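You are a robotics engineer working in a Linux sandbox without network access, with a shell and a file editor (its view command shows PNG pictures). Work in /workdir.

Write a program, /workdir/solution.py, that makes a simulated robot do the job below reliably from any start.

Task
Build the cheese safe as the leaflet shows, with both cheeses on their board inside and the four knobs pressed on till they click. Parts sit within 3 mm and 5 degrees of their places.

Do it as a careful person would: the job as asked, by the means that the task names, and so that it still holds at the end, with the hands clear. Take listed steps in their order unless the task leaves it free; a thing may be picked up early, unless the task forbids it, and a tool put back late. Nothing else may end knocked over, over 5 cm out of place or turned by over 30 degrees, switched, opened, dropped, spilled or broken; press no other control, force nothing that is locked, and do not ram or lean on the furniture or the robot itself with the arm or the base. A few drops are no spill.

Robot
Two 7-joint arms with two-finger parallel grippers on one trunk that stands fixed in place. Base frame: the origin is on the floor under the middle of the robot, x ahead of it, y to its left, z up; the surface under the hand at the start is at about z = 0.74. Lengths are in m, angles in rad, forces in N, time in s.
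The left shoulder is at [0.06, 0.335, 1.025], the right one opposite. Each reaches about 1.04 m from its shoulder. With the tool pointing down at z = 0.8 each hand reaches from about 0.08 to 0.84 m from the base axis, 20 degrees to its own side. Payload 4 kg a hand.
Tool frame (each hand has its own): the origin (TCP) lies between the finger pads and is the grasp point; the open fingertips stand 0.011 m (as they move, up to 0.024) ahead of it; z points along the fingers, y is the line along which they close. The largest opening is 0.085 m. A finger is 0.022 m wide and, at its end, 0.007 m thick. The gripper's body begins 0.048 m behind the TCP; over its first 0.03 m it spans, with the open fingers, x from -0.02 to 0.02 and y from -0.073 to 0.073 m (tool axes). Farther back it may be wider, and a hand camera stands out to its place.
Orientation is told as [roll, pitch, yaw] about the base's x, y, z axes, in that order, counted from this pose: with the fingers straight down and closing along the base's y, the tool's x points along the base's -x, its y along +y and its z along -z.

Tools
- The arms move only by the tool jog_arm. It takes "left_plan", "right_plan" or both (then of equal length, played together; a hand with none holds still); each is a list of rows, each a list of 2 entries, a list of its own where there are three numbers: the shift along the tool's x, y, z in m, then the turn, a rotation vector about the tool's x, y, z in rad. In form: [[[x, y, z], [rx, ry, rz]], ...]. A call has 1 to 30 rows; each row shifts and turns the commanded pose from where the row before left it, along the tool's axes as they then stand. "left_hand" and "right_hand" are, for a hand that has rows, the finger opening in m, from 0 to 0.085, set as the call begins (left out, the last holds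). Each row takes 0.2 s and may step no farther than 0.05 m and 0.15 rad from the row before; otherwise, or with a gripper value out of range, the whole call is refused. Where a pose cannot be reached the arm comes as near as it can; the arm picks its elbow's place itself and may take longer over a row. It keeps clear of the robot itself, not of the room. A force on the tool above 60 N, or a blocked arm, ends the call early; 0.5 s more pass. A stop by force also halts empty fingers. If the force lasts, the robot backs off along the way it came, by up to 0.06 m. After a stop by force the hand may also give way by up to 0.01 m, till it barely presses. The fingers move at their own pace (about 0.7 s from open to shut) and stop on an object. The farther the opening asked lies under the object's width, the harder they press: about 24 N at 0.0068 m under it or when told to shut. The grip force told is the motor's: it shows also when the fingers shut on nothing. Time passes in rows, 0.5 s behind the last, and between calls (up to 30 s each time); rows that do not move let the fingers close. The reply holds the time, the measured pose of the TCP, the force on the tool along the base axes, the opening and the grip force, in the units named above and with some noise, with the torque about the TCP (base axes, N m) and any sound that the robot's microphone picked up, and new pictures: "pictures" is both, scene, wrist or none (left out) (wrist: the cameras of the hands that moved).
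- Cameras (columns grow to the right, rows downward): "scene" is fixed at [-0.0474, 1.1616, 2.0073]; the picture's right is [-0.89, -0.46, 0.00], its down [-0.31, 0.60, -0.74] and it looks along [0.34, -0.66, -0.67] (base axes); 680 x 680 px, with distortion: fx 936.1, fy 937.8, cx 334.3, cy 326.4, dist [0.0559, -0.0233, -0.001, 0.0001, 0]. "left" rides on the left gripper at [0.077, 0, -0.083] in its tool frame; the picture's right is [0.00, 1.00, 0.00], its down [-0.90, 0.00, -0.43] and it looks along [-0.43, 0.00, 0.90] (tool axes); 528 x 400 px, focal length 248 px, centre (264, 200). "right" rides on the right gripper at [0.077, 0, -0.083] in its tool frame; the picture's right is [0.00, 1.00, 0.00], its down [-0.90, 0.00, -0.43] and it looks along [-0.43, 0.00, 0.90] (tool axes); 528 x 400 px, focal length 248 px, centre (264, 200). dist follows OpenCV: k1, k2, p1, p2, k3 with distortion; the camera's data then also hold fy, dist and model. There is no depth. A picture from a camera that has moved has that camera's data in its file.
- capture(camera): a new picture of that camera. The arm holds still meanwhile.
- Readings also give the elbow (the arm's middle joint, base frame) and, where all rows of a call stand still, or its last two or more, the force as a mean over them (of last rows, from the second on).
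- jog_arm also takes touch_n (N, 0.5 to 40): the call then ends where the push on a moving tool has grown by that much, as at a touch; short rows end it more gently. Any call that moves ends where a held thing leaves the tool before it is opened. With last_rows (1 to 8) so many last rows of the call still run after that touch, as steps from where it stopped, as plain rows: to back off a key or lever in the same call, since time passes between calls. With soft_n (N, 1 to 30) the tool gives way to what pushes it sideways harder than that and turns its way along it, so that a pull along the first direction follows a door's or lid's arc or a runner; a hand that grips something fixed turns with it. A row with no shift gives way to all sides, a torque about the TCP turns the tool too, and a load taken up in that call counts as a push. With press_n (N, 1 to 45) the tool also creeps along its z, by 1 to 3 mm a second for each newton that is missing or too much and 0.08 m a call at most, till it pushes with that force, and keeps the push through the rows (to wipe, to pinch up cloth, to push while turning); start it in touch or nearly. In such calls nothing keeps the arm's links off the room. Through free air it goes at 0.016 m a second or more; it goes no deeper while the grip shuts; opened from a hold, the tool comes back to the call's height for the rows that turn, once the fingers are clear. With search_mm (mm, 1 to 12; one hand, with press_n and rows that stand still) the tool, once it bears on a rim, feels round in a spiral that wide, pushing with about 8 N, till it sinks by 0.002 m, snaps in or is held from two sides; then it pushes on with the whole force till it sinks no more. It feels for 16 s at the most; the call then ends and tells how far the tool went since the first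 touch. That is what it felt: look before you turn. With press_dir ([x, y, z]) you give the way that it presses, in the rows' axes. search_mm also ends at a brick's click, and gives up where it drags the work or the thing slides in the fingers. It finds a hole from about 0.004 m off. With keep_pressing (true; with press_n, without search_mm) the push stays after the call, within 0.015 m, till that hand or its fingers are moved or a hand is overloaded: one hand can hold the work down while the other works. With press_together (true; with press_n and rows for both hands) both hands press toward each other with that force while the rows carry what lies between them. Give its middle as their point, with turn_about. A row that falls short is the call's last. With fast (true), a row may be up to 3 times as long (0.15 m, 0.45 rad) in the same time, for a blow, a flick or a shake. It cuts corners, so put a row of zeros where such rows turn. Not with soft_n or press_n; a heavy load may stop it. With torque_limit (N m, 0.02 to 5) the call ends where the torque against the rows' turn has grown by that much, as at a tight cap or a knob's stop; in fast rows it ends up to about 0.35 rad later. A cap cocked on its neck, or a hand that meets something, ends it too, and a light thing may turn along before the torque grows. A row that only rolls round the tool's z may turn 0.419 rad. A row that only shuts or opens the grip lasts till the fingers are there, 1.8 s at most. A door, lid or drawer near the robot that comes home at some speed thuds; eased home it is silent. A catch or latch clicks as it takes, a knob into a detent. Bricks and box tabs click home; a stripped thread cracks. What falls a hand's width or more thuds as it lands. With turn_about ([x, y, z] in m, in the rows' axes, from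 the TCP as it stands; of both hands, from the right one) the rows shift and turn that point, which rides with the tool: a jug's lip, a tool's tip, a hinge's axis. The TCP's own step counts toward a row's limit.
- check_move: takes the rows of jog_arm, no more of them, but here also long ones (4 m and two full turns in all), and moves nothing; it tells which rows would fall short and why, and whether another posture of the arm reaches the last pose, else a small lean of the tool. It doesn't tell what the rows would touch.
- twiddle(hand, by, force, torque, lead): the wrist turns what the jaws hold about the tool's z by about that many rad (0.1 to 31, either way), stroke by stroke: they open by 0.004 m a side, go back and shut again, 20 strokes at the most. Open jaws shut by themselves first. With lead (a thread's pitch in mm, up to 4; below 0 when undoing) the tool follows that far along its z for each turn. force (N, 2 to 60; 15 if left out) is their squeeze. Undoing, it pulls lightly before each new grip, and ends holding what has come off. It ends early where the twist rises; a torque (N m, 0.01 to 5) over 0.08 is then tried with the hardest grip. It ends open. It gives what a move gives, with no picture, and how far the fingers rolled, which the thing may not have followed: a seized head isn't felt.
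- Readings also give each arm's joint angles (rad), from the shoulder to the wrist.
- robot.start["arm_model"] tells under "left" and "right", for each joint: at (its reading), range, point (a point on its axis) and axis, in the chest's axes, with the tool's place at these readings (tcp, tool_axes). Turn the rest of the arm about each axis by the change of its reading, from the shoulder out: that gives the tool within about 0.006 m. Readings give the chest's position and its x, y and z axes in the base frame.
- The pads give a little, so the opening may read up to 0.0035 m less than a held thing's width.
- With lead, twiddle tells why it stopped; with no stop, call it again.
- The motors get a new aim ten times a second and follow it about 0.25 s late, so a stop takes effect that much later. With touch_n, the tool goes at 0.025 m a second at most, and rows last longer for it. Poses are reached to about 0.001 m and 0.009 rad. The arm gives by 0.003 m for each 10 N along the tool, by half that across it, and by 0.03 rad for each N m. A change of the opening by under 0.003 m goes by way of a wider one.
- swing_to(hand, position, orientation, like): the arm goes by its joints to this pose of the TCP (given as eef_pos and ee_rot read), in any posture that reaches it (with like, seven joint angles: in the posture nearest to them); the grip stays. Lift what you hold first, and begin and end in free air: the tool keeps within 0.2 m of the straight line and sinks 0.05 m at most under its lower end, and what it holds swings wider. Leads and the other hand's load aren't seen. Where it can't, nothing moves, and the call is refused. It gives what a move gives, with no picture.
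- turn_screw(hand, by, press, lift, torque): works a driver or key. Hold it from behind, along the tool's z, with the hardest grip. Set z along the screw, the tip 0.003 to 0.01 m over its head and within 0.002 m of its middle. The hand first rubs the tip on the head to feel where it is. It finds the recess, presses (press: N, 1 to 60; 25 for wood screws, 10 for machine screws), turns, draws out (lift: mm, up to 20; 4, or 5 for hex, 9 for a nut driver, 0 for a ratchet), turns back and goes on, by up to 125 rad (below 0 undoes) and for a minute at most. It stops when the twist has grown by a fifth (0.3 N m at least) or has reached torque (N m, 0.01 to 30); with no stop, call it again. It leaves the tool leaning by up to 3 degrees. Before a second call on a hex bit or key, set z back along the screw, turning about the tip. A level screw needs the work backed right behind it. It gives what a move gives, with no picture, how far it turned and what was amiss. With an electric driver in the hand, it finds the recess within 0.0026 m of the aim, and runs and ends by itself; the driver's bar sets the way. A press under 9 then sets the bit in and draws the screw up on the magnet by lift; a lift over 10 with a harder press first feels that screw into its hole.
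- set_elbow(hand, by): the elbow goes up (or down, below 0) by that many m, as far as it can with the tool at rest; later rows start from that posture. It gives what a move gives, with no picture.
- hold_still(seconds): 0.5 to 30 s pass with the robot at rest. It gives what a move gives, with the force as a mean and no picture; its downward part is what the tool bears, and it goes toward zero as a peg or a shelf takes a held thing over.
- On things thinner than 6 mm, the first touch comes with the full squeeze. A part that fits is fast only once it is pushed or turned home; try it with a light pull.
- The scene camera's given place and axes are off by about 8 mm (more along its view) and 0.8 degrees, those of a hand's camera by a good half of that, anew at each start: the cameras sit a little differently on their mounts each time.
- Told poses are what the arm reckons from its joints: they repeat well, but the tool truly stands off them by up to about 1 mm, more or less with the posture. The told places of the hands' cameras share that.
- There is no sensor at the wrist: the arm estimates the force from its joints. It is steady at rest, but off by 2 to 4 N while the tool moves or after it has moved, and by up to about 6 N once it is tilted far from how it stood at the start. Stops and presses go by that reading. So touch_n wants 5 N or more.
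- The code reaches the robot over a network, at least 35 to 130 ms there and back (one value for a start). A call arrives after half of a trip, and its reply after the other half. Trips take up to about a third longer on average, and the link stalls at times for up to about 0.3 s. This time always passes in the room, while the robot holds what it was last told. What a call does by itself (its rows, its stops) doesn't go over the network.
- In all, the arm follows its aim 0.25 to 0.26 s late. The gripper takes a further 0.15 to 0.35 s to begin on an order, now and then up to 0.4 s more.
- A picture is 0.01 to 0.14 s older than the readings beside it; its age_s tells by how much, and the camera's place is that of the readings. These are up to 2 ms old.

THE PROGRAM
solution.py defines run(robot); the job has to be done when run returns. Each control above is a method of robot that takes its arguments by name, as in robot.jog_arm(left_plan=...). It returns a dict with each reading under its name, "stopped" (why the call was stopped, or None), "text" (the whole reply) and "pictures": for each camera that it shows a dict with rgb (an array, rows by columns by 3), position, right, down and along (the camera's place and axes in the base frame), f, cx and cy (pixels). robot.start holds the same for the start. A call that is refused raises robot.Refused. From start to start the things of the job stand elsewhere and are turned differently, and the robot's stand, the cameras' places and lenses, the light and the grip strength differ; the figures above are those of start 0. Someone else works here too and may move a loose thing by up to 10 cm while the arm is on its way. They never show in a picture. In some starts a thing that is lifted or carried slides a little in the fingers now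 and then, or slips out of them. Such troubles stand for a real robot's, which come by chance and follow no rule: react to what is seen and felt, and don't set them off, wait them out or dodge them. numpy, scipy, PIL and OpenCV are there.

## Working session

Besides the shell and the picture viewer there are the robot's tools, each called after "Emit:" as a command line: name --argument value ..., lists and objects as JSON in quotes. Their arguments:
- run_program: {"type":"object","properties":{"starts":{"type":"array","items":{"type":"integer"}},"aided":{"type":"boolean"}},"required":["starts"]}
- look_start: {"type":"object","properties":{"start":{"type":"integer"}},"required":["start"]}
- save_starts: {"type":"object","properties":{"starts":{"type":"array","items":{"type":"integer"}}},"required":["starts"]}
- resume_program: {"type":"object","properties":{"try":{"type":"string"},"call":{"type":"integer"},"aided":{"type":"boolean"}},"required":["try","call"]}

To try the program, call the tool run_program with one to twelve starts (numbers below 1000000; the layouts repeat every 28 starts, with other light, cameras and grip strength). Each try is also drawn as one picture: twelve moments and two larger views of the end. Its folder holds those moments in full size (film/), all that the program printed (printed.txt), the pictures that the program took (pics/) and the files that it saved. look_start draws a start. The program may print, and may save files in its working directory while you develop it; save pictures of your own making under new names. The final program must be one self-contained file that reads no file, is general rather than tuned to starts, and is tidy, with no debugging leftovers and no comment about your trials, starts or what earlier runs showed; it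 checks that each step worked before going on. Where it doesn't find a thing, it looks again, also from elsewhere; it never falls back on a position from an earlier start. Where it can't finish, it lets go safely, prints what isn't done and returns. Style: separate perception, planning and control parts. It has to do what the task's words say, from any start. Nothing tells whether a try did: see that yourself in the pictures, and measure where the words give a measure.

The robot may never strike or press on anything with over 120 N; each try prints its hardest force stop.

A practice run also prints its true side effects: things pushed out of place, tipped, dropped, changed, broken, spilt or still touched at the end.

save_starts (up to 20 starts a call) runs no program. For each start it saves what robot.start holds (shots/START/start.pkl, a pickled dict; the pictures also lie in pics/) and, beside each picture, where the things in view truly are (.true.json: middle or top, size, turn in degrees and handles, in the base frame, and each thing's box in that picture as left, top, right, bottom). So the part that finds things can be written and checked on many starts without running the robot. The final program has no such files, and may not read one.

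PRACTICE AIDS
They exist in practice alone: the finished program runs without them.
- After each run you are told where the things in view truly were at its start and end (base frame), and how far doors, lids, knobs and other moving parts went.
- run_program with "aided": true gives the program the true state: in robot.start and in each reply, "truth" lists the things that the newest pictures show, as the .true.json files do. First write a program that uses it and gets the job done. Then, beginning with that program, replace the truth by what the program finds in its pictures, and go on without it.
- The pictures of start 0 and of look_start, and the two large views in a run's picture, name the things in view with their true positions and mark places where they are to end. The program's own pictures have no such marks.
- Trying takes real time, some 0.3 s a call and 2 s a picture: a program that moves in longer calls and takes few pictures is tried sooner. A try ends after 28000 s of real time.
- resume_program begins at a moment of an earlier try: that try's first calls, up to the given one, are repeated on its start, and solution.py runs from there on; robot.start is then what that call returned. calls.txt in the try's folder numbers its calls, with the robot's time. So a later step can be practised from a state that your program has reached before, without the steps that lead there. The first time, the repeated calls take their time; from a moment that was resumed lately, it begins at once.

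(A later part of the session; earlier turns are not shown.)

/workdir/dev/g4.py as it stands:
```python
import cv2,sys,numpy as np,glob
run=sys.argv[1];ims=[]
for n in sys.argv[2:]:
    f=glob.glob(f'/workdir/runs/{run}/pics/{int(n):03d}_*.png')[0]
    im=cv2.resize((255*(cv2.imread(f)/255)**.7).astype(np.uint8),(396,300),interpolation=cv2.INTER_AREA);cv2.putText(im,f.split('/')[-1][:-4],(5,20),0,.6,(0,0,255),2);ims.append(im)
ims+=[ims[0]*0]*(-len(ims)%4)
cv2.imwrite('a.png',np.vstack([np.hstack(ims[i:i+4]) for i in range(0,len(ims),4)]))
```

```bash
cd /workdir/dev; sed -n 1,111p src/45_planner.py; sed -n 336,547p src/45_planner.py; cat k1.py; grep -n "^KNOB" -B3 -A10 src/20_shapes.py; grep -n "def rests\|def attitudes\|restings\|def resting" src/*.py
```

```text
@dataclass(eq=False)
class Grip:
    """Where the point between the pads sits in a thing's frame, and how wide the thing is there.

    A pinch takes a panel's rail from the flat side, with one fingertip down on the gauze; outward is
    the way along the tool's y to the other finger. For other grips it is zero.
    """
    pads: np.ndarray
    width: float
    opening: float
    cost: float = 0.0
    outward: int = 0

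    @cached_property
    def tool(self):
        return self.pads @ inverse(pads_in_tool(self.width))

    @property
    def steep(self):
        """Whether the hand leans so far on an upright thing that its camera sees little of the seat."""
        return -self.pads[2, 2] < np.cos(22 * DEG)

    @cached_property
    def onset(self):
        """Where the tool is brought with open fingers; for a pinch just off the panel, with the outer finger ahead."""
        if not self.outward:
            return self.tool
        roll = self.outward * 7 * DEG * self.tool[:3, 0]
        return turned(self.tool @ pose(-6 * MM * Z), roll, apply(self.pads, 4 * MM * Z))


def pads_in_tool(width):
    return pose((fingertip(width) - 10 * MM) * Z)


def along_pads(change):
    """The part of a change, told in the tool's axes, that shut fingers leave free."""
    return pose(change[:3, 3] * (X + Z), turn(turn_vector(change[:3, :3]) * Y))


@dataclass(eq=False)
class Handling:
    """How a kind of part is gripped and how deep it goes into its seat; the measures are in mm."""
    name: str
    heights: tuple
    widths: tuple
    spare: float
    depth: float
    steepest: float = 60
    lean: float = 0

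    def spread(self, heights, pitches, back=0.0):
        """Grips at headings all round a part; the later heights and the pitches that hide its foot cost more."""
        grips = []
        for (index, width), pitch, height in itertools.product(enumerate(self.widths), pitches, heights):
            pads = hand_pose(height * MM * Z, 2 * np.pi * index / len(self.widths), pitch * DEG) @ pose(-back * MM * Z)
            cost = max(pitch - self.steepest, 0) / 20 + 0.2 * heights.index(height) + back / 20
            grips.append(Grip(pads, width * MM, (width + self.spare) * MM, cost))
        return grips

    def crosswise(self, *heights):
        """Grips from the side, as for a part that lies flat."""
        plain, pitches = replace(self, steepest=180, spare=10), np.r_[-130:-45:10, 50:135:10]
        return [grip for back in (0, 3, 10) for grip in plain.spread(heights, pitches, back)]

    @cached_property
    def grips(self):
        """The grips by which the part goes into its seat."""
        return self.spread(self.heights, range(-40, 61, 5))

    @cached_property
    def rescues(self):
        """The grips by which it is taken up after a fall; on posts and panels they leave the top to the other hand."""
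        shape = PARTS[self.name]
        if shape is POST:
            return self.crosswise(42, 32)
        if "panel" not in self.name:
            return replace(self, spare=13).spread(self.heights, np.r_[-40:66:5, 70:175:10], 4.5) + self.grips
        length, inset, grips = shape.size[0], (RAIL - 1) / 2 * MM, []
        rails = [(np.array([x, 0, inset]), -Z) for x in np.array([0, -0.18, 0.18, -0.32, 0.32]) * length]
        rails += [(np.array([side * (length / 2 - inset), 0, 25 * MM]), side * X) for side in (-1, 1)]
        for index, (point, out) in enumerate(rails):
            for face, way in itertools.product((Y, -Y), (1, -1)):
                across = np.c_[np.cross(way * out, face), way * out, face]
                pads = pose(point - 9 * MM * face, across)
                grips.append(Grip(pads, RAIL * MM, 18 * MM, 0.8 + 0.08 * min(index, 5), way))
            for way, pitch, deep in itertools.product((1, -1), (-25, 0, 25), (7, 1)):
                edgeways = np.c_[np.cross(way * Y, -out), way * Y, -out] @ turn(pitch * DEG * Y)
                grips.append(Grip(pose(point - deep * MM * out, edgeways), 6 * MM, 22 * MM, 0.2 * (deep == 1)))
        return grips

    @cached_property
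    def relays(self):
        """The grips by which it is moved to a better place on the table."""
        return self.crosswise(60, 45, 75, 28, 94) if self.name == "post" else self.rescues


HANDLING = {handling.name: handling for handling in (
    Handling("board", heights=(22, 26), widths=(44, 14) * 2, spare=24, depth=5),
    Handling("cheese", heights=(13.5, 17), widths=(44.5,) * 24, spare=22, depth=0),
    Handling("post", heights=(78, 88), widths=(22,) * 4, spare=14, depth=TENON, steepest=15),
    Handling("short panel", heights=(68, 80), widths=(6, 6), spare=16, depth=90, steepest=5, lean=13 * DEG),
    Handling("long panel", heights=(68, 80), widths=(6, 6), spare=16, depth=90, steepest=5, lean=13 * DEG),
    Handling("roof", heights=(25, 32), widths=(32,) * 24, spare=24, depth=21),
    Handling("knob", heights=(14, 18), widths=(23,) * 24, spare=22, depth=12),
    Handling("post rack", heights=(15,), widths=(48, 48), spare=16, depth=0))}


@dataclass(eq=False)
class Planner(Paths):
    """Chooses arms, grips and the places by way of which a part gets to its seat."""

    DRAW = 25 * MM
    REACH_IN = 90 * MM

    def strain(self, linkage, tools, rise, lean=0.0):
        """How awkward each of some poses is, coming straight down by rise; endless where it is out of reach."""
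        stretch = linkage.stretch(tools)
        length = np.linalg.norm(stretch, axis=-1)
        over = np.maximum(length, np.linalg.norm(stretch + rise * Z, axis=-1)) - linkage.REACH
        wrist = wrapped(np.arctan2(tools[..., 1, 0], tools[..., 0, 0]) - linkage.bearing(tools))
        tilt = np.arccos(np.clip(-tools[..., 2, 2], -1, 1))
        cost = tilt ** 2 + 0.01 * wrist ** 2 + 3 * np.maximum(over + 0.015, 0) + 15 * np.maximum(over, 0)
        cramped = (length < 0.33) | (np.linalg.norm((stretch + linkage.shoulder)[..., :2], axis=-1) < 0.29)
        possible = (over <= lean * linkage.WRIST) & (tilt < 66 * DEG) & (np.abs(tools[..., 2, 1]) < 0.8) & ~cramped
        return np.where(possible, cost + 2 * tools[..., 2, 1] ** 2, np.inf)

    def taking(self, arm, thing, grips):
        """The strain of taking a thing by each of some grips."""
        tools = thing.pose @ np.array([grip.tool for grip in grips])
        return self.strain(arm.linkage, tools, self.DRAW, HANDLING[thing.name].lean) + [grip.cost for grip in grips]

    def setting(self, arm, seat, grips, hover):
        """The strain of filling a seat, for each of its spins and each of some grips; endless while a guide is out."""
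        places = np.array([seat.spun(spin) for spin in seat.spins])
        strain = self.strain(arm.linkage, places[:, None] @ np.array([grip.tool for grip in grips]), hover)
        return np.where(all(guide.part for guide in seat.guides), strain, np.inf)

    def crowding(self, arm, thing, place, grip, rise, holder):
        """A cost for how near the hand comes to things on its way down to a grip; endless where it can't go."""
        linkage, tool, boxes = arm.linkage, place @ grip.onset, hand_boxes(grip.opening)
        tools = [linkage.eased(shifted(tool, up * lane(tool))) for up in (0, 0.012, 0.025, 0.05, 0.08, 0.12, 0.17)]
        corners = np.vstack([box_corners(box) for box in (*boxes, *finger_boxes(grip.width)[:2])])
        if apply(tools[0], corners)[:, 2].min() < self.bench.height + MM:
            return np.inf
        close = np.vstack([apply(place, thing.shape.skin), *([holder.skin] if holder else [])])
        others, room = self.points(thing, holder), 12 * MM
        for index, frame in enumerate(map(inverse, tools)):
            room = box_distance(boxes, apply(frame, others), room)
            if room < 2 * MM or index < 3 and box_distance(boxes, apply(frame, close), 2 * MM) < MM:
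                return np.inf
        rises = 0, rise, self.bench.height + 0.25 - tool[2, 3]
        if any(linkage.posture(linkage.eased(shifted(tool, up * Z))) is None for up in rises):
            return np.inf
        return (12 * MM - room) ** 2 * 4e3 + (15 * self.hollow(others, place @ grip.pads) if grip.outward else 0)

    def hollow(self, points, pads):
        """How much air there is behind a panel where it is to be pinched, so that it would give way."""
        behind = apply(pads, 12 * MM * Z)
        return min(behind[2] - self.bench.height, np.linalg.norm(points - behind, axis=1).min())

    def transfer(self, arms, things, seat, grips, hover=None):
        """The easiest way for one arm to bring one of the things, which are alike, to a seat; or None."""
        hover, options, known, best = seat.hover if hover is None else hover, [], {}, None
        for arm, thing in itertools.product(arms, things):
            costs = self.setting(arm, seat, grips, hover) + self.taking(arm, thing, grips)
            options += [Transfer(costs[row, column], arm, thing, grips[column], seat, spin)
                        for row, spin in enumerate(seat.spins) for column in np.flatnonzero(np.isfinite(costs[row]))]

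        def crowding(option, place, rise, holder):
            key = option.arm, option.thing, tuple((place @ option.grip.tool)[:3].round(3).ravel() + 0)
            if key not in known:
                known[key] = self.crowding(option.arm, option.thing, place, option.grip, rise, holder)
            return known[key]

        for option in sorted(options, key=lambda option: option.cost):
            if best and option.cost > best.cost - 0.02:
                break
            option.cost += crowding(option, option.thing.pose, self.DRAW, option.thing.holder)
            if np.isfinite(option.cost):
                option.cost += crowding(option, seat.spun(option.spin), hover, seat.carrier)
            if option.cost < (best.cost if best else np.inf):
                best = option
        return best

    def allows(self, plan, grip):
        """Whether a transfer can be carried through with another grip."""
        seat, place = plan.seat, plan.seat.spun(plan.spin)
        strain = self.strain(plan.arm.linkage, place @ grip.tool, seat.hover)
        return np.isfinite(strain + self.crowding(plan.arm, plan.thing, place, grip, seat.hover, seat.carrier))

    def picks(self, arm, thing, grips):
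        """The easiest few ways for an arm to take a thing up."""
        costs = self.taking(arm, thing, grips)
        picks = (Pick(costs[index] + self.crowding(arm, thing, thing.pose, grips[index], self.DRAW, thing.holder),
                      arm, thing, grips[index]) for index in np.argsort(costs) if np.isfinite(costs[index]))
        return easiest(picks)

    def placings(self, arm, thing, seat, grips):
        """The easiest few ways for an arm that has a thing in its hand to put it into a seat."""
        def placing(row, column):
            spin, grip = seat.spins[row], grips[column]
            crowding = self.crowding(arm, thing, seat.spun(spin), grip, seat.hover, seat.carrier)
            return Transfer(costs[row, column] + crowding, arm, thing, grip, seat, spin)

        costs = self.setting(arm, seat, grips, seat.hover) + [grip.cost for grip in grips]
        cells = zip(*np.unravel_index(np.argsort(costs, axis=None), costs.shape))
        return easiest(placing(*cell) for cell in cells if np.isfinite(costs[cell]))

    def meeting(self, giver, taker):
        """A pose in free air, as low as may be, at which one hand can take a thing from the other; or None."""
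        left, right = (pick.grip.tool for pick in sorted((giver, taker), key=lambda pick: -pick.arm.outward))
        coming = [taker.grip.tool @ pose(-back * Z) for back in np.linspace(0, self.REACH_IN, 4)]
        if abs(left[:3, 2] @ right[:3, 2]) > 0.99:
            return None
        for tool in coming:
            fingers = apply(inverse(giver.grip.tool) @ tool, hand_points(taker.grip.opening))
            if box_distance(hand_boxes(giver.grip.opening), fingers) < 12 * MM:
                return None
        ahead, across = unit(left[:3, 2] + right[:3, 2]), unit(left[:3, 2] - right[:3, 2])
        own = pose((left[:3, 3] + right[:3, 3]) / 2, np.c_[np.cross(across, ahead), across, ahead])
        hands = [(giver.arm, giver.grip.tool), (taker.arm, coming[0]), (taker.arm, coming[-1])]
        body = np.vstack([giver.thing.shape.skin, *[apply(tool, hand_points(0.04)) for _, tool in hands]])
        relief, options = self.relief(giver.thing), []
        choices = itertools.product((0.45, 0.53, 0.61), (-0.12, 0, 0.12), (0, -0.4, 0.4), (0.2, 0.6, 1.0))
        for x, y, heading, lean in choices:
            place = hand_pose((x, y, 1), heading, lean) @ inverse(own)
            place = shifted(place, (relief.depth(apply(place, body)) + 0.05) * Z)
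            strain = sum(np.linalg.norm(arm.linkage.stretch(place @ tool)) for arm, tool in hands)
            options.append((place[2, 3] + 0.05 * abs(heading) + 0.1 * abs(strain - 1.5), place))
        for _, place in sorted(options, key=lambda option: option[0]):
            postures = [arm.linkage.posture(place @ tool) for arm, tool in hands]
            if all(angles is not None and abs(angles[5]) < 1.85 and abs(angles[6]) < 2.6 for angles in postures):
                return place
        return None

    def handover(self, arms, thing, seat):
        """The easiest way for one arm to take a thing up and for the other to bring it to a seat; or None."""
        handling, pairs = HANDLING[thing.name], []
        for giver, taker in itertools.permutations(arms):
            picks = self.picks(giver, thing, handling.rescues)
            pairs += itertools.product(picks, self.placings(taker, thing, seat, handling.grips) if picks else ())
        for pick, placing in sorted(pairs, key=lambda pair: pair[0].cost + pair[1].cost):
            if (meeting := self.meeting(pick, placing)) is not None:
                return replace(placing, cost=pick.cost + placing.cost, giver=pick, meeting=meeting)
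        return None

    def rack_seats(self, thing):
        """The free places for a part in its rack."""
        racks = {rack.name: rack for rack in self.bench.things}
        seats = [Seat(part.name, racks[part.holder.name], part.pose) for group in kit(0) for part in group[1:]]
        twins = [other for other in self.bench.besides(thing) if other.name == thing.name]
        return [seat for seat in seats if seat.name == thing.name and not any(map(seat.taken_by, twins))]

    def table_seats(self, thing, attitude):
        """Some handy places on the table, with room round them and off tall things, for a thing turned like that."""
        shape, radius, points = thing.shape, np.linalg.norm(thing.shape.size) / 2, self.points(thing)
        spots = np.array(list(itertools.product(np.arange(0.35, 0.85, 0.02), np.arange(-0.6, 0.6, 0.02))))
        nearest, tall = (cKDTree(points[points[:, 2] > self.bench.height + least, :2]).query(spots)[0]
                         for least in (-np.inf, 0.1))
        margins = np.array(list(map(self.bench.margin, spots)))
        room, air = np.minimum(nearest, margins) - radius, np.minimum(tall, margins + 0.04)
        costs = np.linalg.norm(spots - (0.5, 0), axis=1) - 5 * np.minimum(room, 0.05) - 2 * np.minimum(air, 0.14)
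        costs[room < 10 * MM] = np.inf
        resting = pose(rotation=attitude[:3, :3]) @ pose(-shape.centre)
        height, seats = self.bench.height - apply(resting, shape.skin)[:, 2].min(), []
        while len(seats) < 6 and np.isfinite(costs.min()):
            spot = spots[costs.argmin()]
            seats.append(Seat(thing.name, None, shifted(resting, (*spot, height))))
            costs[np.linalg.norm(spots - spot, axis=1) < 0.1] = np.inf
        return seats

    def stowage(self, arm, load):
        """How to put the thing in the hand aside; None if there is no room."""
        thing, slender = load.thing, load.thing.shape is POST or "panel" in load.thing.name
        standing = self.rack_seats(thing) if slender else self.table_seats(thing, np.eye(4))
        for seats in (standing, self.table_seats(thing, load.origin), self.table_seats(thing, thing.pose)):
            placings = [placing for seat in seats for placing in self.placings(arm, thing, seat, [load.actual])]
            if placings:
                return min(placings, key=lambda placing: placing.cost)
        return None

    def detour(self, arms, plan):
        """Where a knob would go on with a steep hand: a move to a place from which it needn't; or None."""
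        thing, grips, options = plan.thing, HANDLING["knob"].grips, []
        if thing.shape is KNOB and not thing.holder and plan.grip.steep:
            for spare in self.table_seats(thing, np.eye(4)):
                if move := self.transfer(arms, [thing], spare, grips):
                    with thing.supposed(spare.spun(move.spin)):
                        rest = self.transfer(arms, [thing], plan.seat, grips)
                    if rest and not rest.grip.steep:
                        options.append((rest.cost + move.cost / 3, move))
        return min(options, key=lambda option: option[0], default=(0, None))[1]

    def first_move(self, arms, thing, seat, relays=3):
        """How to begin bringing a thing to a seat, if need be by way of its rack, the other hand or the table."""
        handling, racked = HANDLING[thing.name], self.rack_seats(thing)
        if tilt_of(thing.pose) < 30 * DEG and (plan := self.transfer(arms, [thing], seat, handling.grips)):
            return plan
        if thing.holder:
            return first(self.transfer(arms, [thing], spare, handling.grips)
                         for spare in racked if spare.carrier is not thing.holder)
        if not any(self.picks(arm, thing, handling.relays) for arm in arms):
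            return None
        for target in [seat, *racked] if racked else ():
            if plan := self.handover(arms, thing, target):
                return plan
        stages = [(np.eye(4), 0)] if relays > 0 and not racked else []
        overturned = int(thing.shape is CHEESE and tilt_of(thing.pose) > 150 * DEG)
        if overturned and relays > 1:
            stages += [(pose(rotation=CHEESE_ON_SIDE) @ upright(yaw=quarter * np.pi / 2), 1) for quarter in range(4)]
        if thing.fallen and relays > 1 + overturned:
            stages.append((thing.pose, 1 + overturned))
        for attitude, rest in stages:
            for spare in self.table_seats(thing, attitude):
                if plan := self.transfer(arms, [thing], spare, handling.relays):
                    with thing.supposed(spare.spun(plan.spin)):
                        if self.first_move(arms, thing, seat, rest):
                            return plan
        return None

# offline: the whole job on a kinematic fake robot, with random drops; perception is told the truth
from p1 import *
import lib, traceback
G=lib.__dict__
class Refused(Exception): pass
class Fake:
    Refused=Refused
    def __init__(s,layout):
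        s.start=dict(pickle.load(open(f'/workdir/shots/{layout}/start.pkl','rb')));s.start['pictures']={}
        s.L={k:A(s.start,k).linkage for k in('left','right')};s.q={k:np.array(s.start[k+'_joint angles']) for k in s.L}
        s.aim={k:s.L[k].forward(s.q[k])[0] for k in s.L};s.w={k:.085 for k in s.L};s.notes=[];s.job=None;s.calls=0
    def reply(s,stopped=None):
        o={'stopped':stopped}
        for k,L in s.L.items():
            T=L.forward(s.q[k])[0];o.update({k+'_eef_pos':T[:3,3],k+'_ee_rot':Rotation.from_matrix(T[:3,:3]@Arm.DOWN).as_euler('xyz'),k+'_joint angles':s.q[k],k+'_force':[0,0,0],k+'_width':s.w[k],k+'_finger_force':0})
        return o
    def check(s,k,T,what):
        J=s.job;B=J.bench;load=J.load;skip=[load and load.thing,getattr(J,'target',None)]
        pts=np.vstack([t.skin for t in B.things if t not in skip]);boxes=hand_boxes(round(s.w[k],3))
        if box_distance(boxes,apply(inverse(T),pts),2*MM)<-1.5*MM:
            t=min((t for t in B.things if t not in skip),key=lambda t:box_distance(boxes,apply(inverse(T),t.skin)));s.note(f'HIT {what} {t.name}')
        if apply(T,np.vstack([box_corners(b) for b in boxes]))[:,2].min()<B.height-2*MM: s.note('HIT table') if 'panel' not in getattr(J,'target').name else 0
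    def note(s,t):
        if t not in s.notes[-3:]: s.notes.append(t)
    def jog_arm(s,**kw):
        s.calls+=1;k='left' if 'left_plan' in kw else 'right';L=s.L[k]
        if k+'_hand' in kw: s.w[k]=kw[k+'_hand'] or getattr(s.job,'width',0)
        for i,(d,r) in enumerate(kw[k+'_plan']):
            assert np.linalg.norm(d)<=.05 and np.linalg.norm(r)<=.15
            s.aim[k]=s.aim[k]@pose(d,turn(r));q=L.solve(s.aim[k],s.q[k])
            if q is None or np.any((q<L.low)|(q>L.high)):
                q=L.posture(s.aim[k]) if q is not None and abs(q[6])<L.high[6] else None
                if q is None: s.note('SHORT');s.aim[k]=L.forward(s.q[k])[0];return s.reply()
            s.q[k]=q
            if np.any(d) or np.any(r): s.check(k,s.aim[k],'jog')
        return s.reply()
    def swing_to(s,hand,position,orientation,like):
        s.calls+=1;L=s.L[hand];old=s.q[hand];s.q[hand]=np.array(like);s.aim[hand]=L.forward(s.q[hand])[0];s.check(hand,s.aim[hand],'swing');return s.reply()
    def hold_still(s,**kw): return s.reply()
ok=lambda *a,**k:Fit(np.eye(4),.9,100,True)
Bench.track=Bench.track_held=Bench.discord=ok;Bench.track_guide=Bench.face_grooves=Bench.face_top=lambda *a:None
class NoView: told=np.eye(4)
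Arm.view=NoView();Arm.holds=lambda s,w:True;Arm.grip_gently=lambda s,w:s.shut()
def review(s,views,d=0):
    for t in s.things: t.astray=False
    return []
Bench.review=review
def lower(s,plan): s.arm.follow(shifted(s.arm.aim,-s.still_up(plan.seat)*Z));s.arm.sounds.append('snap')
Handler.lower=lower
_reach=Handler.reach
def reach(s,pick):
    s.target=pick.thing;s.width=pick.grip.width;_reach(s,pick)
Handler.reach=reach
_rescue=Planner.rescue
def rescue(s,arms,thing,seat):
    was=thing.pose;plan=_rescue(s,arms,thing,seat)
    if thing.shape is CHEESE and not np.allclose(was,thing.pose): G['print']('RELABEL')
    elif plan and os.environ.get('V'): G['print'](f'p{np.arctan2(plan.grip.pads[2,0],-plan.grip.pads[2,2])/DEG:.0f}>t{tilt_of(plan.seat.goal)/DEG:.0f} c{plan.cost:.1f}')
    return plan
Planner.rescue=rescue
def lying(thing,rng):
    n=thing.name;yaw=turn(rng.uniform(0,6.3)*Z)
    tilt={'post':90,'short panel':90,'long panel':90,'knob':rng.choice([83,83,83,0]),'cheese':rng.choice([106,180])}.get(n,0)
    return yaw@turn(tilt*DEG*X)@turn((rng.integers(4)*np.pi/2 if n=='post' else 0)*Z)
def drop(J,thing,spot,rng):
    B=J.bench
    for i in range(300):
        R=lying(thing,rng);at=spot[:2]+rng.normal(size=2)*(.02+i*4e-4);P=pose((*at,0),R)@pose(-thing.shape.centre);P=shifted(P,(B.height-apply(P,thing.shape.skin)[:,2].min())*Z)
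        pts=apply(P,thing.shape.skin)
        if B.margin(at)>.04 and all(box_distance(t.shape.boxes,apply(inverse(t.pose),pts))>MM and box_distance(thing.shape.boxes,apply(inverse(P),t.skin))>MM for t in B.things if t is not thing):
            thing.pose=P;thing.fallen=tilt_of(P)>.2;thing.holder=None;return
def trial(layout,seed,names,rate=1):
    rng=np.random.default_rng(seed);R=Fake(layout);J=R.job=Builder(R);B=bench_of(layout);J.bench=J.planner.bench=B
    if len(B.named('knob'))<4:
        k=Thing('knob',KNOB,np.eye(4));B.things.append(k)
        while True:
            drop(J,k,np.array([.55,0.]),rng)
            if not k.fallen: break
    J.seats=leaflet_seats(B.named('base')[0]);results=[]
    G['print']=lambda *a:R.note(' '.join(map(str,a)))
    for seat in J.seats:
        R.notes=[];t0=time.time();steps=[];saved=[(t,t.pose.copy(),t.holder) for t in B.things]
        try:
            if seat is J.seats[1]: J.bring_nearer(seat.carrier)
            for q in J.seats[:J.seats.index(seat)]:
                if not q.done: R.note('REDO '+q.name);J.fill(q)
            plan=J.choose(seat);saved=[(t,t.pose.copy(),t.holder) for t in B.things];th=plan.thing;dropped=seat.name in names and rng.random()<rate
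            if dropped:
                u=rng.random();drop(J,th,th.centre*(1-u)+seat.goal[:3,3]*u,rng);where=f'{th.centre[:2].round(2)} yaw {np.degrees(np.arctan2(th.pose[1,2],th.pose[0,2])):.0f} t{tilt_of(th.pose)/DEG:.0f}';keep=[(t.name,t.pose.copy()) for t in B.things]
                J.look_round(th,th.centre)
            if dropped or not names:
                others=[t for t in J.loose_parts(seat.name) if t is not th];J.loose_parts=lambda name,f=Builder.loose_parts:[t for t in f(J,name) if not dropped or t not in others]
                for _ in range(5):
                    try: J.fill(seat);steps.append('+')
                    except Mishap as m: steps.append(str(m));J.load=None;review(B,[]);J.take_stock()
                    if seat.done or 'can be brought' in steps[-1]: break
                del J.loose_parts
                if not seat.done or R.notes or os.environ.get('V'): print(layout,seed,seat.name,where if dropped else '','OK' if seat.done else 'FAIL',steps,R.notes,f'{time.time()-t0:.0f}s',flush=True)
                if not seat.done and dropped: pickle.dump((layout,keep,[t.holder and B.things.index(t.holder) for t in B.things],B.things.index(th),J.seats.index(seat),B.outline),open(f'/tmp/fail/{layout}_{seed}_{J.seats.index(seat)}.pkl','wb'))
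                results.append((seat.name,seat.done,len(steps)))
        except Exception: print(layout,seed,seat.name,traceback.format_exc()[-700:]);return results
        if not seat.done:
            for t,p,h in saved: t.pose,t.holder=p,h
            th.pose,th.holder,th.fallen,seat.part,seat.done=seat.goal,seat.carrier,False,th,True
    return results
if __name__=='__main__':
    names=[n for n in sys.argv[1].split(',') if n];out=[]
    for s in map(int,sys.argv[3:]): out+=trial(s,int(sys.argv[2])*100+s,names)
    for n in PARTS:
        r=[x for x in out if x[0]==n]
        if r: print(n,sum(x[1] for x in r),'/',len(r),'steps',np.bincount([x[2] for x in r if x[1]]))
157-             [prism(rectangle(200, 150), 0, PLATE), *[ring(*at, PLATE, 5.25) for at in CORNERS]],
158-             ("dark", arc(13.4, PLATE, 0.01, 0.01, -90, 0),
159-              arc(8, 34.5, 7.9, 7, -45, 0), arc(8, 34.5, 7.9, 7.5, 0, 90)))
160:KNOB = Shape(lathe=("dark", arc(9.3, 0, 0.01, 0.01, -90, 0), wall(9.3, 0, 12),
161-                    arc(0, 18.7, 11.4, 8, -45, 0), arc(0, 18.7, 11.4, 7.3, 0, 90)), symmetry=0)
162-POST_RACK = Shape([("grey", span(200, 48, (0, 24)))],
163-                  [prism(rectangle(200, 48), 0, 24), *[level(rectangle(15, 15, x), 24) for x in POST_HOLES]])
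164-PANEL_RACK = Shape([("grey", span(174, 150, (0, 24)))], [prism(rectangle(174, 150), 0, 24)], symmetry=1)
165-LEAFLET = leaflet_shape()
166-PARTS = {"board": BOARD, "cheese": CHEESE, "post": POST, "short panel": panel_shape(100),
167-         "long panel": panel_shape(148), "roof": ROOF, "knob": KNOB}
168-
169-FINGERTIP, FINGER_LINK = 24 * MM, 57 * MM
170-
```

```bash
cd /workdir/dev; python g4.py 045_start338 372 375 381 383 387 390 394 396 399 400 401 408 410 413 414 420 421 424 425 431 432 433 437 442; grep -n "CHEESE_ON_SIDE\|def attitudes\|83 \* DEG\|RESTS\|rests" src/*.py; sed -n 1085,1145p ../solution.py
```

```text
src/20_shapes.py:154:CHEESE_ON_SIDE = turn(106 * DEG * X)
src/30_perception.py:370:        self.crests = np.zeros_like(self.contrast)
src/30_perception.py:372:        self.crests[:, 1:-1] = ((middle >= left) & (middle > right)) * middle ** 2 / (middle ** 2 + 8 ** 2)
src/30_perception.py:380:        trust = self.crests * np.exp(-0.5 * ((self.offsets - expected[:, None]) / width) ** 2)
src/30_perception.py:399:        chance = np.minimum(edge.crests @ near, 1)
src/30_perception.py:537:        """Where the colours suggest that a group of things stands, as it now rests: (score, move), the best first."""
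src/45_planner.py:537:            stages += [(pose(rotation=CHEESE_ON_SIDE) @ upright(yaw=quarter * np.pi / 2), 1) for quarter in range(4)]
src/50_control.py:65:        """Moves the tool along a path and rests for some rows; tells whether it came to the end."""

    def relocate(self, thing, views, distance):
        """Searches the views for a thing that has been moved by up to that distance; tells whether it is found."""
        group = self.family(thing)
        reach = distance + np.linalg.norm(thing.shape.size[:2]) / 2
        found = self.find(group, views, self.besides(*group), (thing.centre[:2] - reach, thing.centre[:2] + reach))
        if found.merit > LIKELY:
            self.move(thing, found.change)
        return found.merit > LIKELY

    def sightings(self, part, views, swarm):
        """Where a part may be, each place with its merit: in its haunts, upright on the table, or lying in any way."""
        others, shape = self.besides(part), part.shape
        for holder, offset in (part.haunt, *part.haunts):
            trial = Thing(part.name, shape, holder.pose @ offset if holder else offset, holder)
            slacks = (SEATED, ASKEW) if holder or tilt_of(trial.pose) > 0.1 else (UNMOVED, ON_TABLE)
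            found = self.accept(trial, *[fit([trial], views, others, trial.pose, slack) for slack in slacks])
            yield found.merit + (0.1 if holder else 0.02), trial
        if not shape.slender:
            trial = Thing(part.name, shape, upright(z=self.height))
            found = self.find([trial], views, others)
            yield found.merit + 0.02, trial.moved(found.change)
        slack = np.r_[np.full(3, 2.5 * MM), 2.5 * MM / shape.radii]
        for guise in itertools.chain(*map(swarm.guises, swarm.search())):
            trial = Thing(part.name, shape, guise)
            for _ in range(2):
                found = fit([trial], views, others, trial.pose @ pose(shape.centre), slack)
                trial = trial.moved(found.change)
            yield found.merit, trial

    def has_room(self, trial, others):
        """Whether a part can be at a pose: over the table, not where its twin is, and not sunk into other things."""
        if trial.skin[:, 2].min() < self.height - 4 * MM or self.margin(trial.centre) < 0:
            return False
        if trial.holder or trial.shape.symmetry:
            twins = [other for other in others if other.shape is trial.shape]
            return all(np.linalg.norm(twin.centre - trial.centre) > 5 * MM for twin in twins)
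        return all(other.distance(trial.centre) > trial.shape.size.min() / 2 - 3 * MM for other in others)

    def recover(self, part, views):
        """Searches the views for a part that may have fallen; tells whether it is found.

        A faint sighting will do where other views have shown the same. A cheese on its side leans toward its top.
        """
        def near(points, distance):
            return any(np.linalg.norm(trial.centre - point) < distance for point in points)

        swarm, best, most = Swarm(self, part, views), None, 0.45
        glimpses = [point for point, view in part.glimpses if view not in views]
        for merit, trial in self.sightings(part, views, swarm):
            credit = swarm.credit(trial.pose)
            worth = merit + 0.1 * credit + 0.18 * near(glimpses, 7 * MM) - 0.2 * near(part.mirages, 0.03)
            telling = merit > FOUND and (credit > 0.5 or not part.shape.symmetry)
            if telling and worth > most and self.has_room(trial, self.besides(part)):
                best, most = trial, worth
        part.glimpses += ((best.centre, views[0]),) if best else ()
        if most < 0.68:
            return False
        rise = best.pose[2, 2] * (-1 if part.shape is CHEESE and abs(best.pose[2, 2]) < 0.5 else 1)
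        part.pose = best.pose @ part.shape.flip if part.shape.reversible and rise < 0 else best.pose
        standing = tilt_of(part.pose) < 0.2 and part.skin[:, 2].min() < self.height + 3 * MM
```

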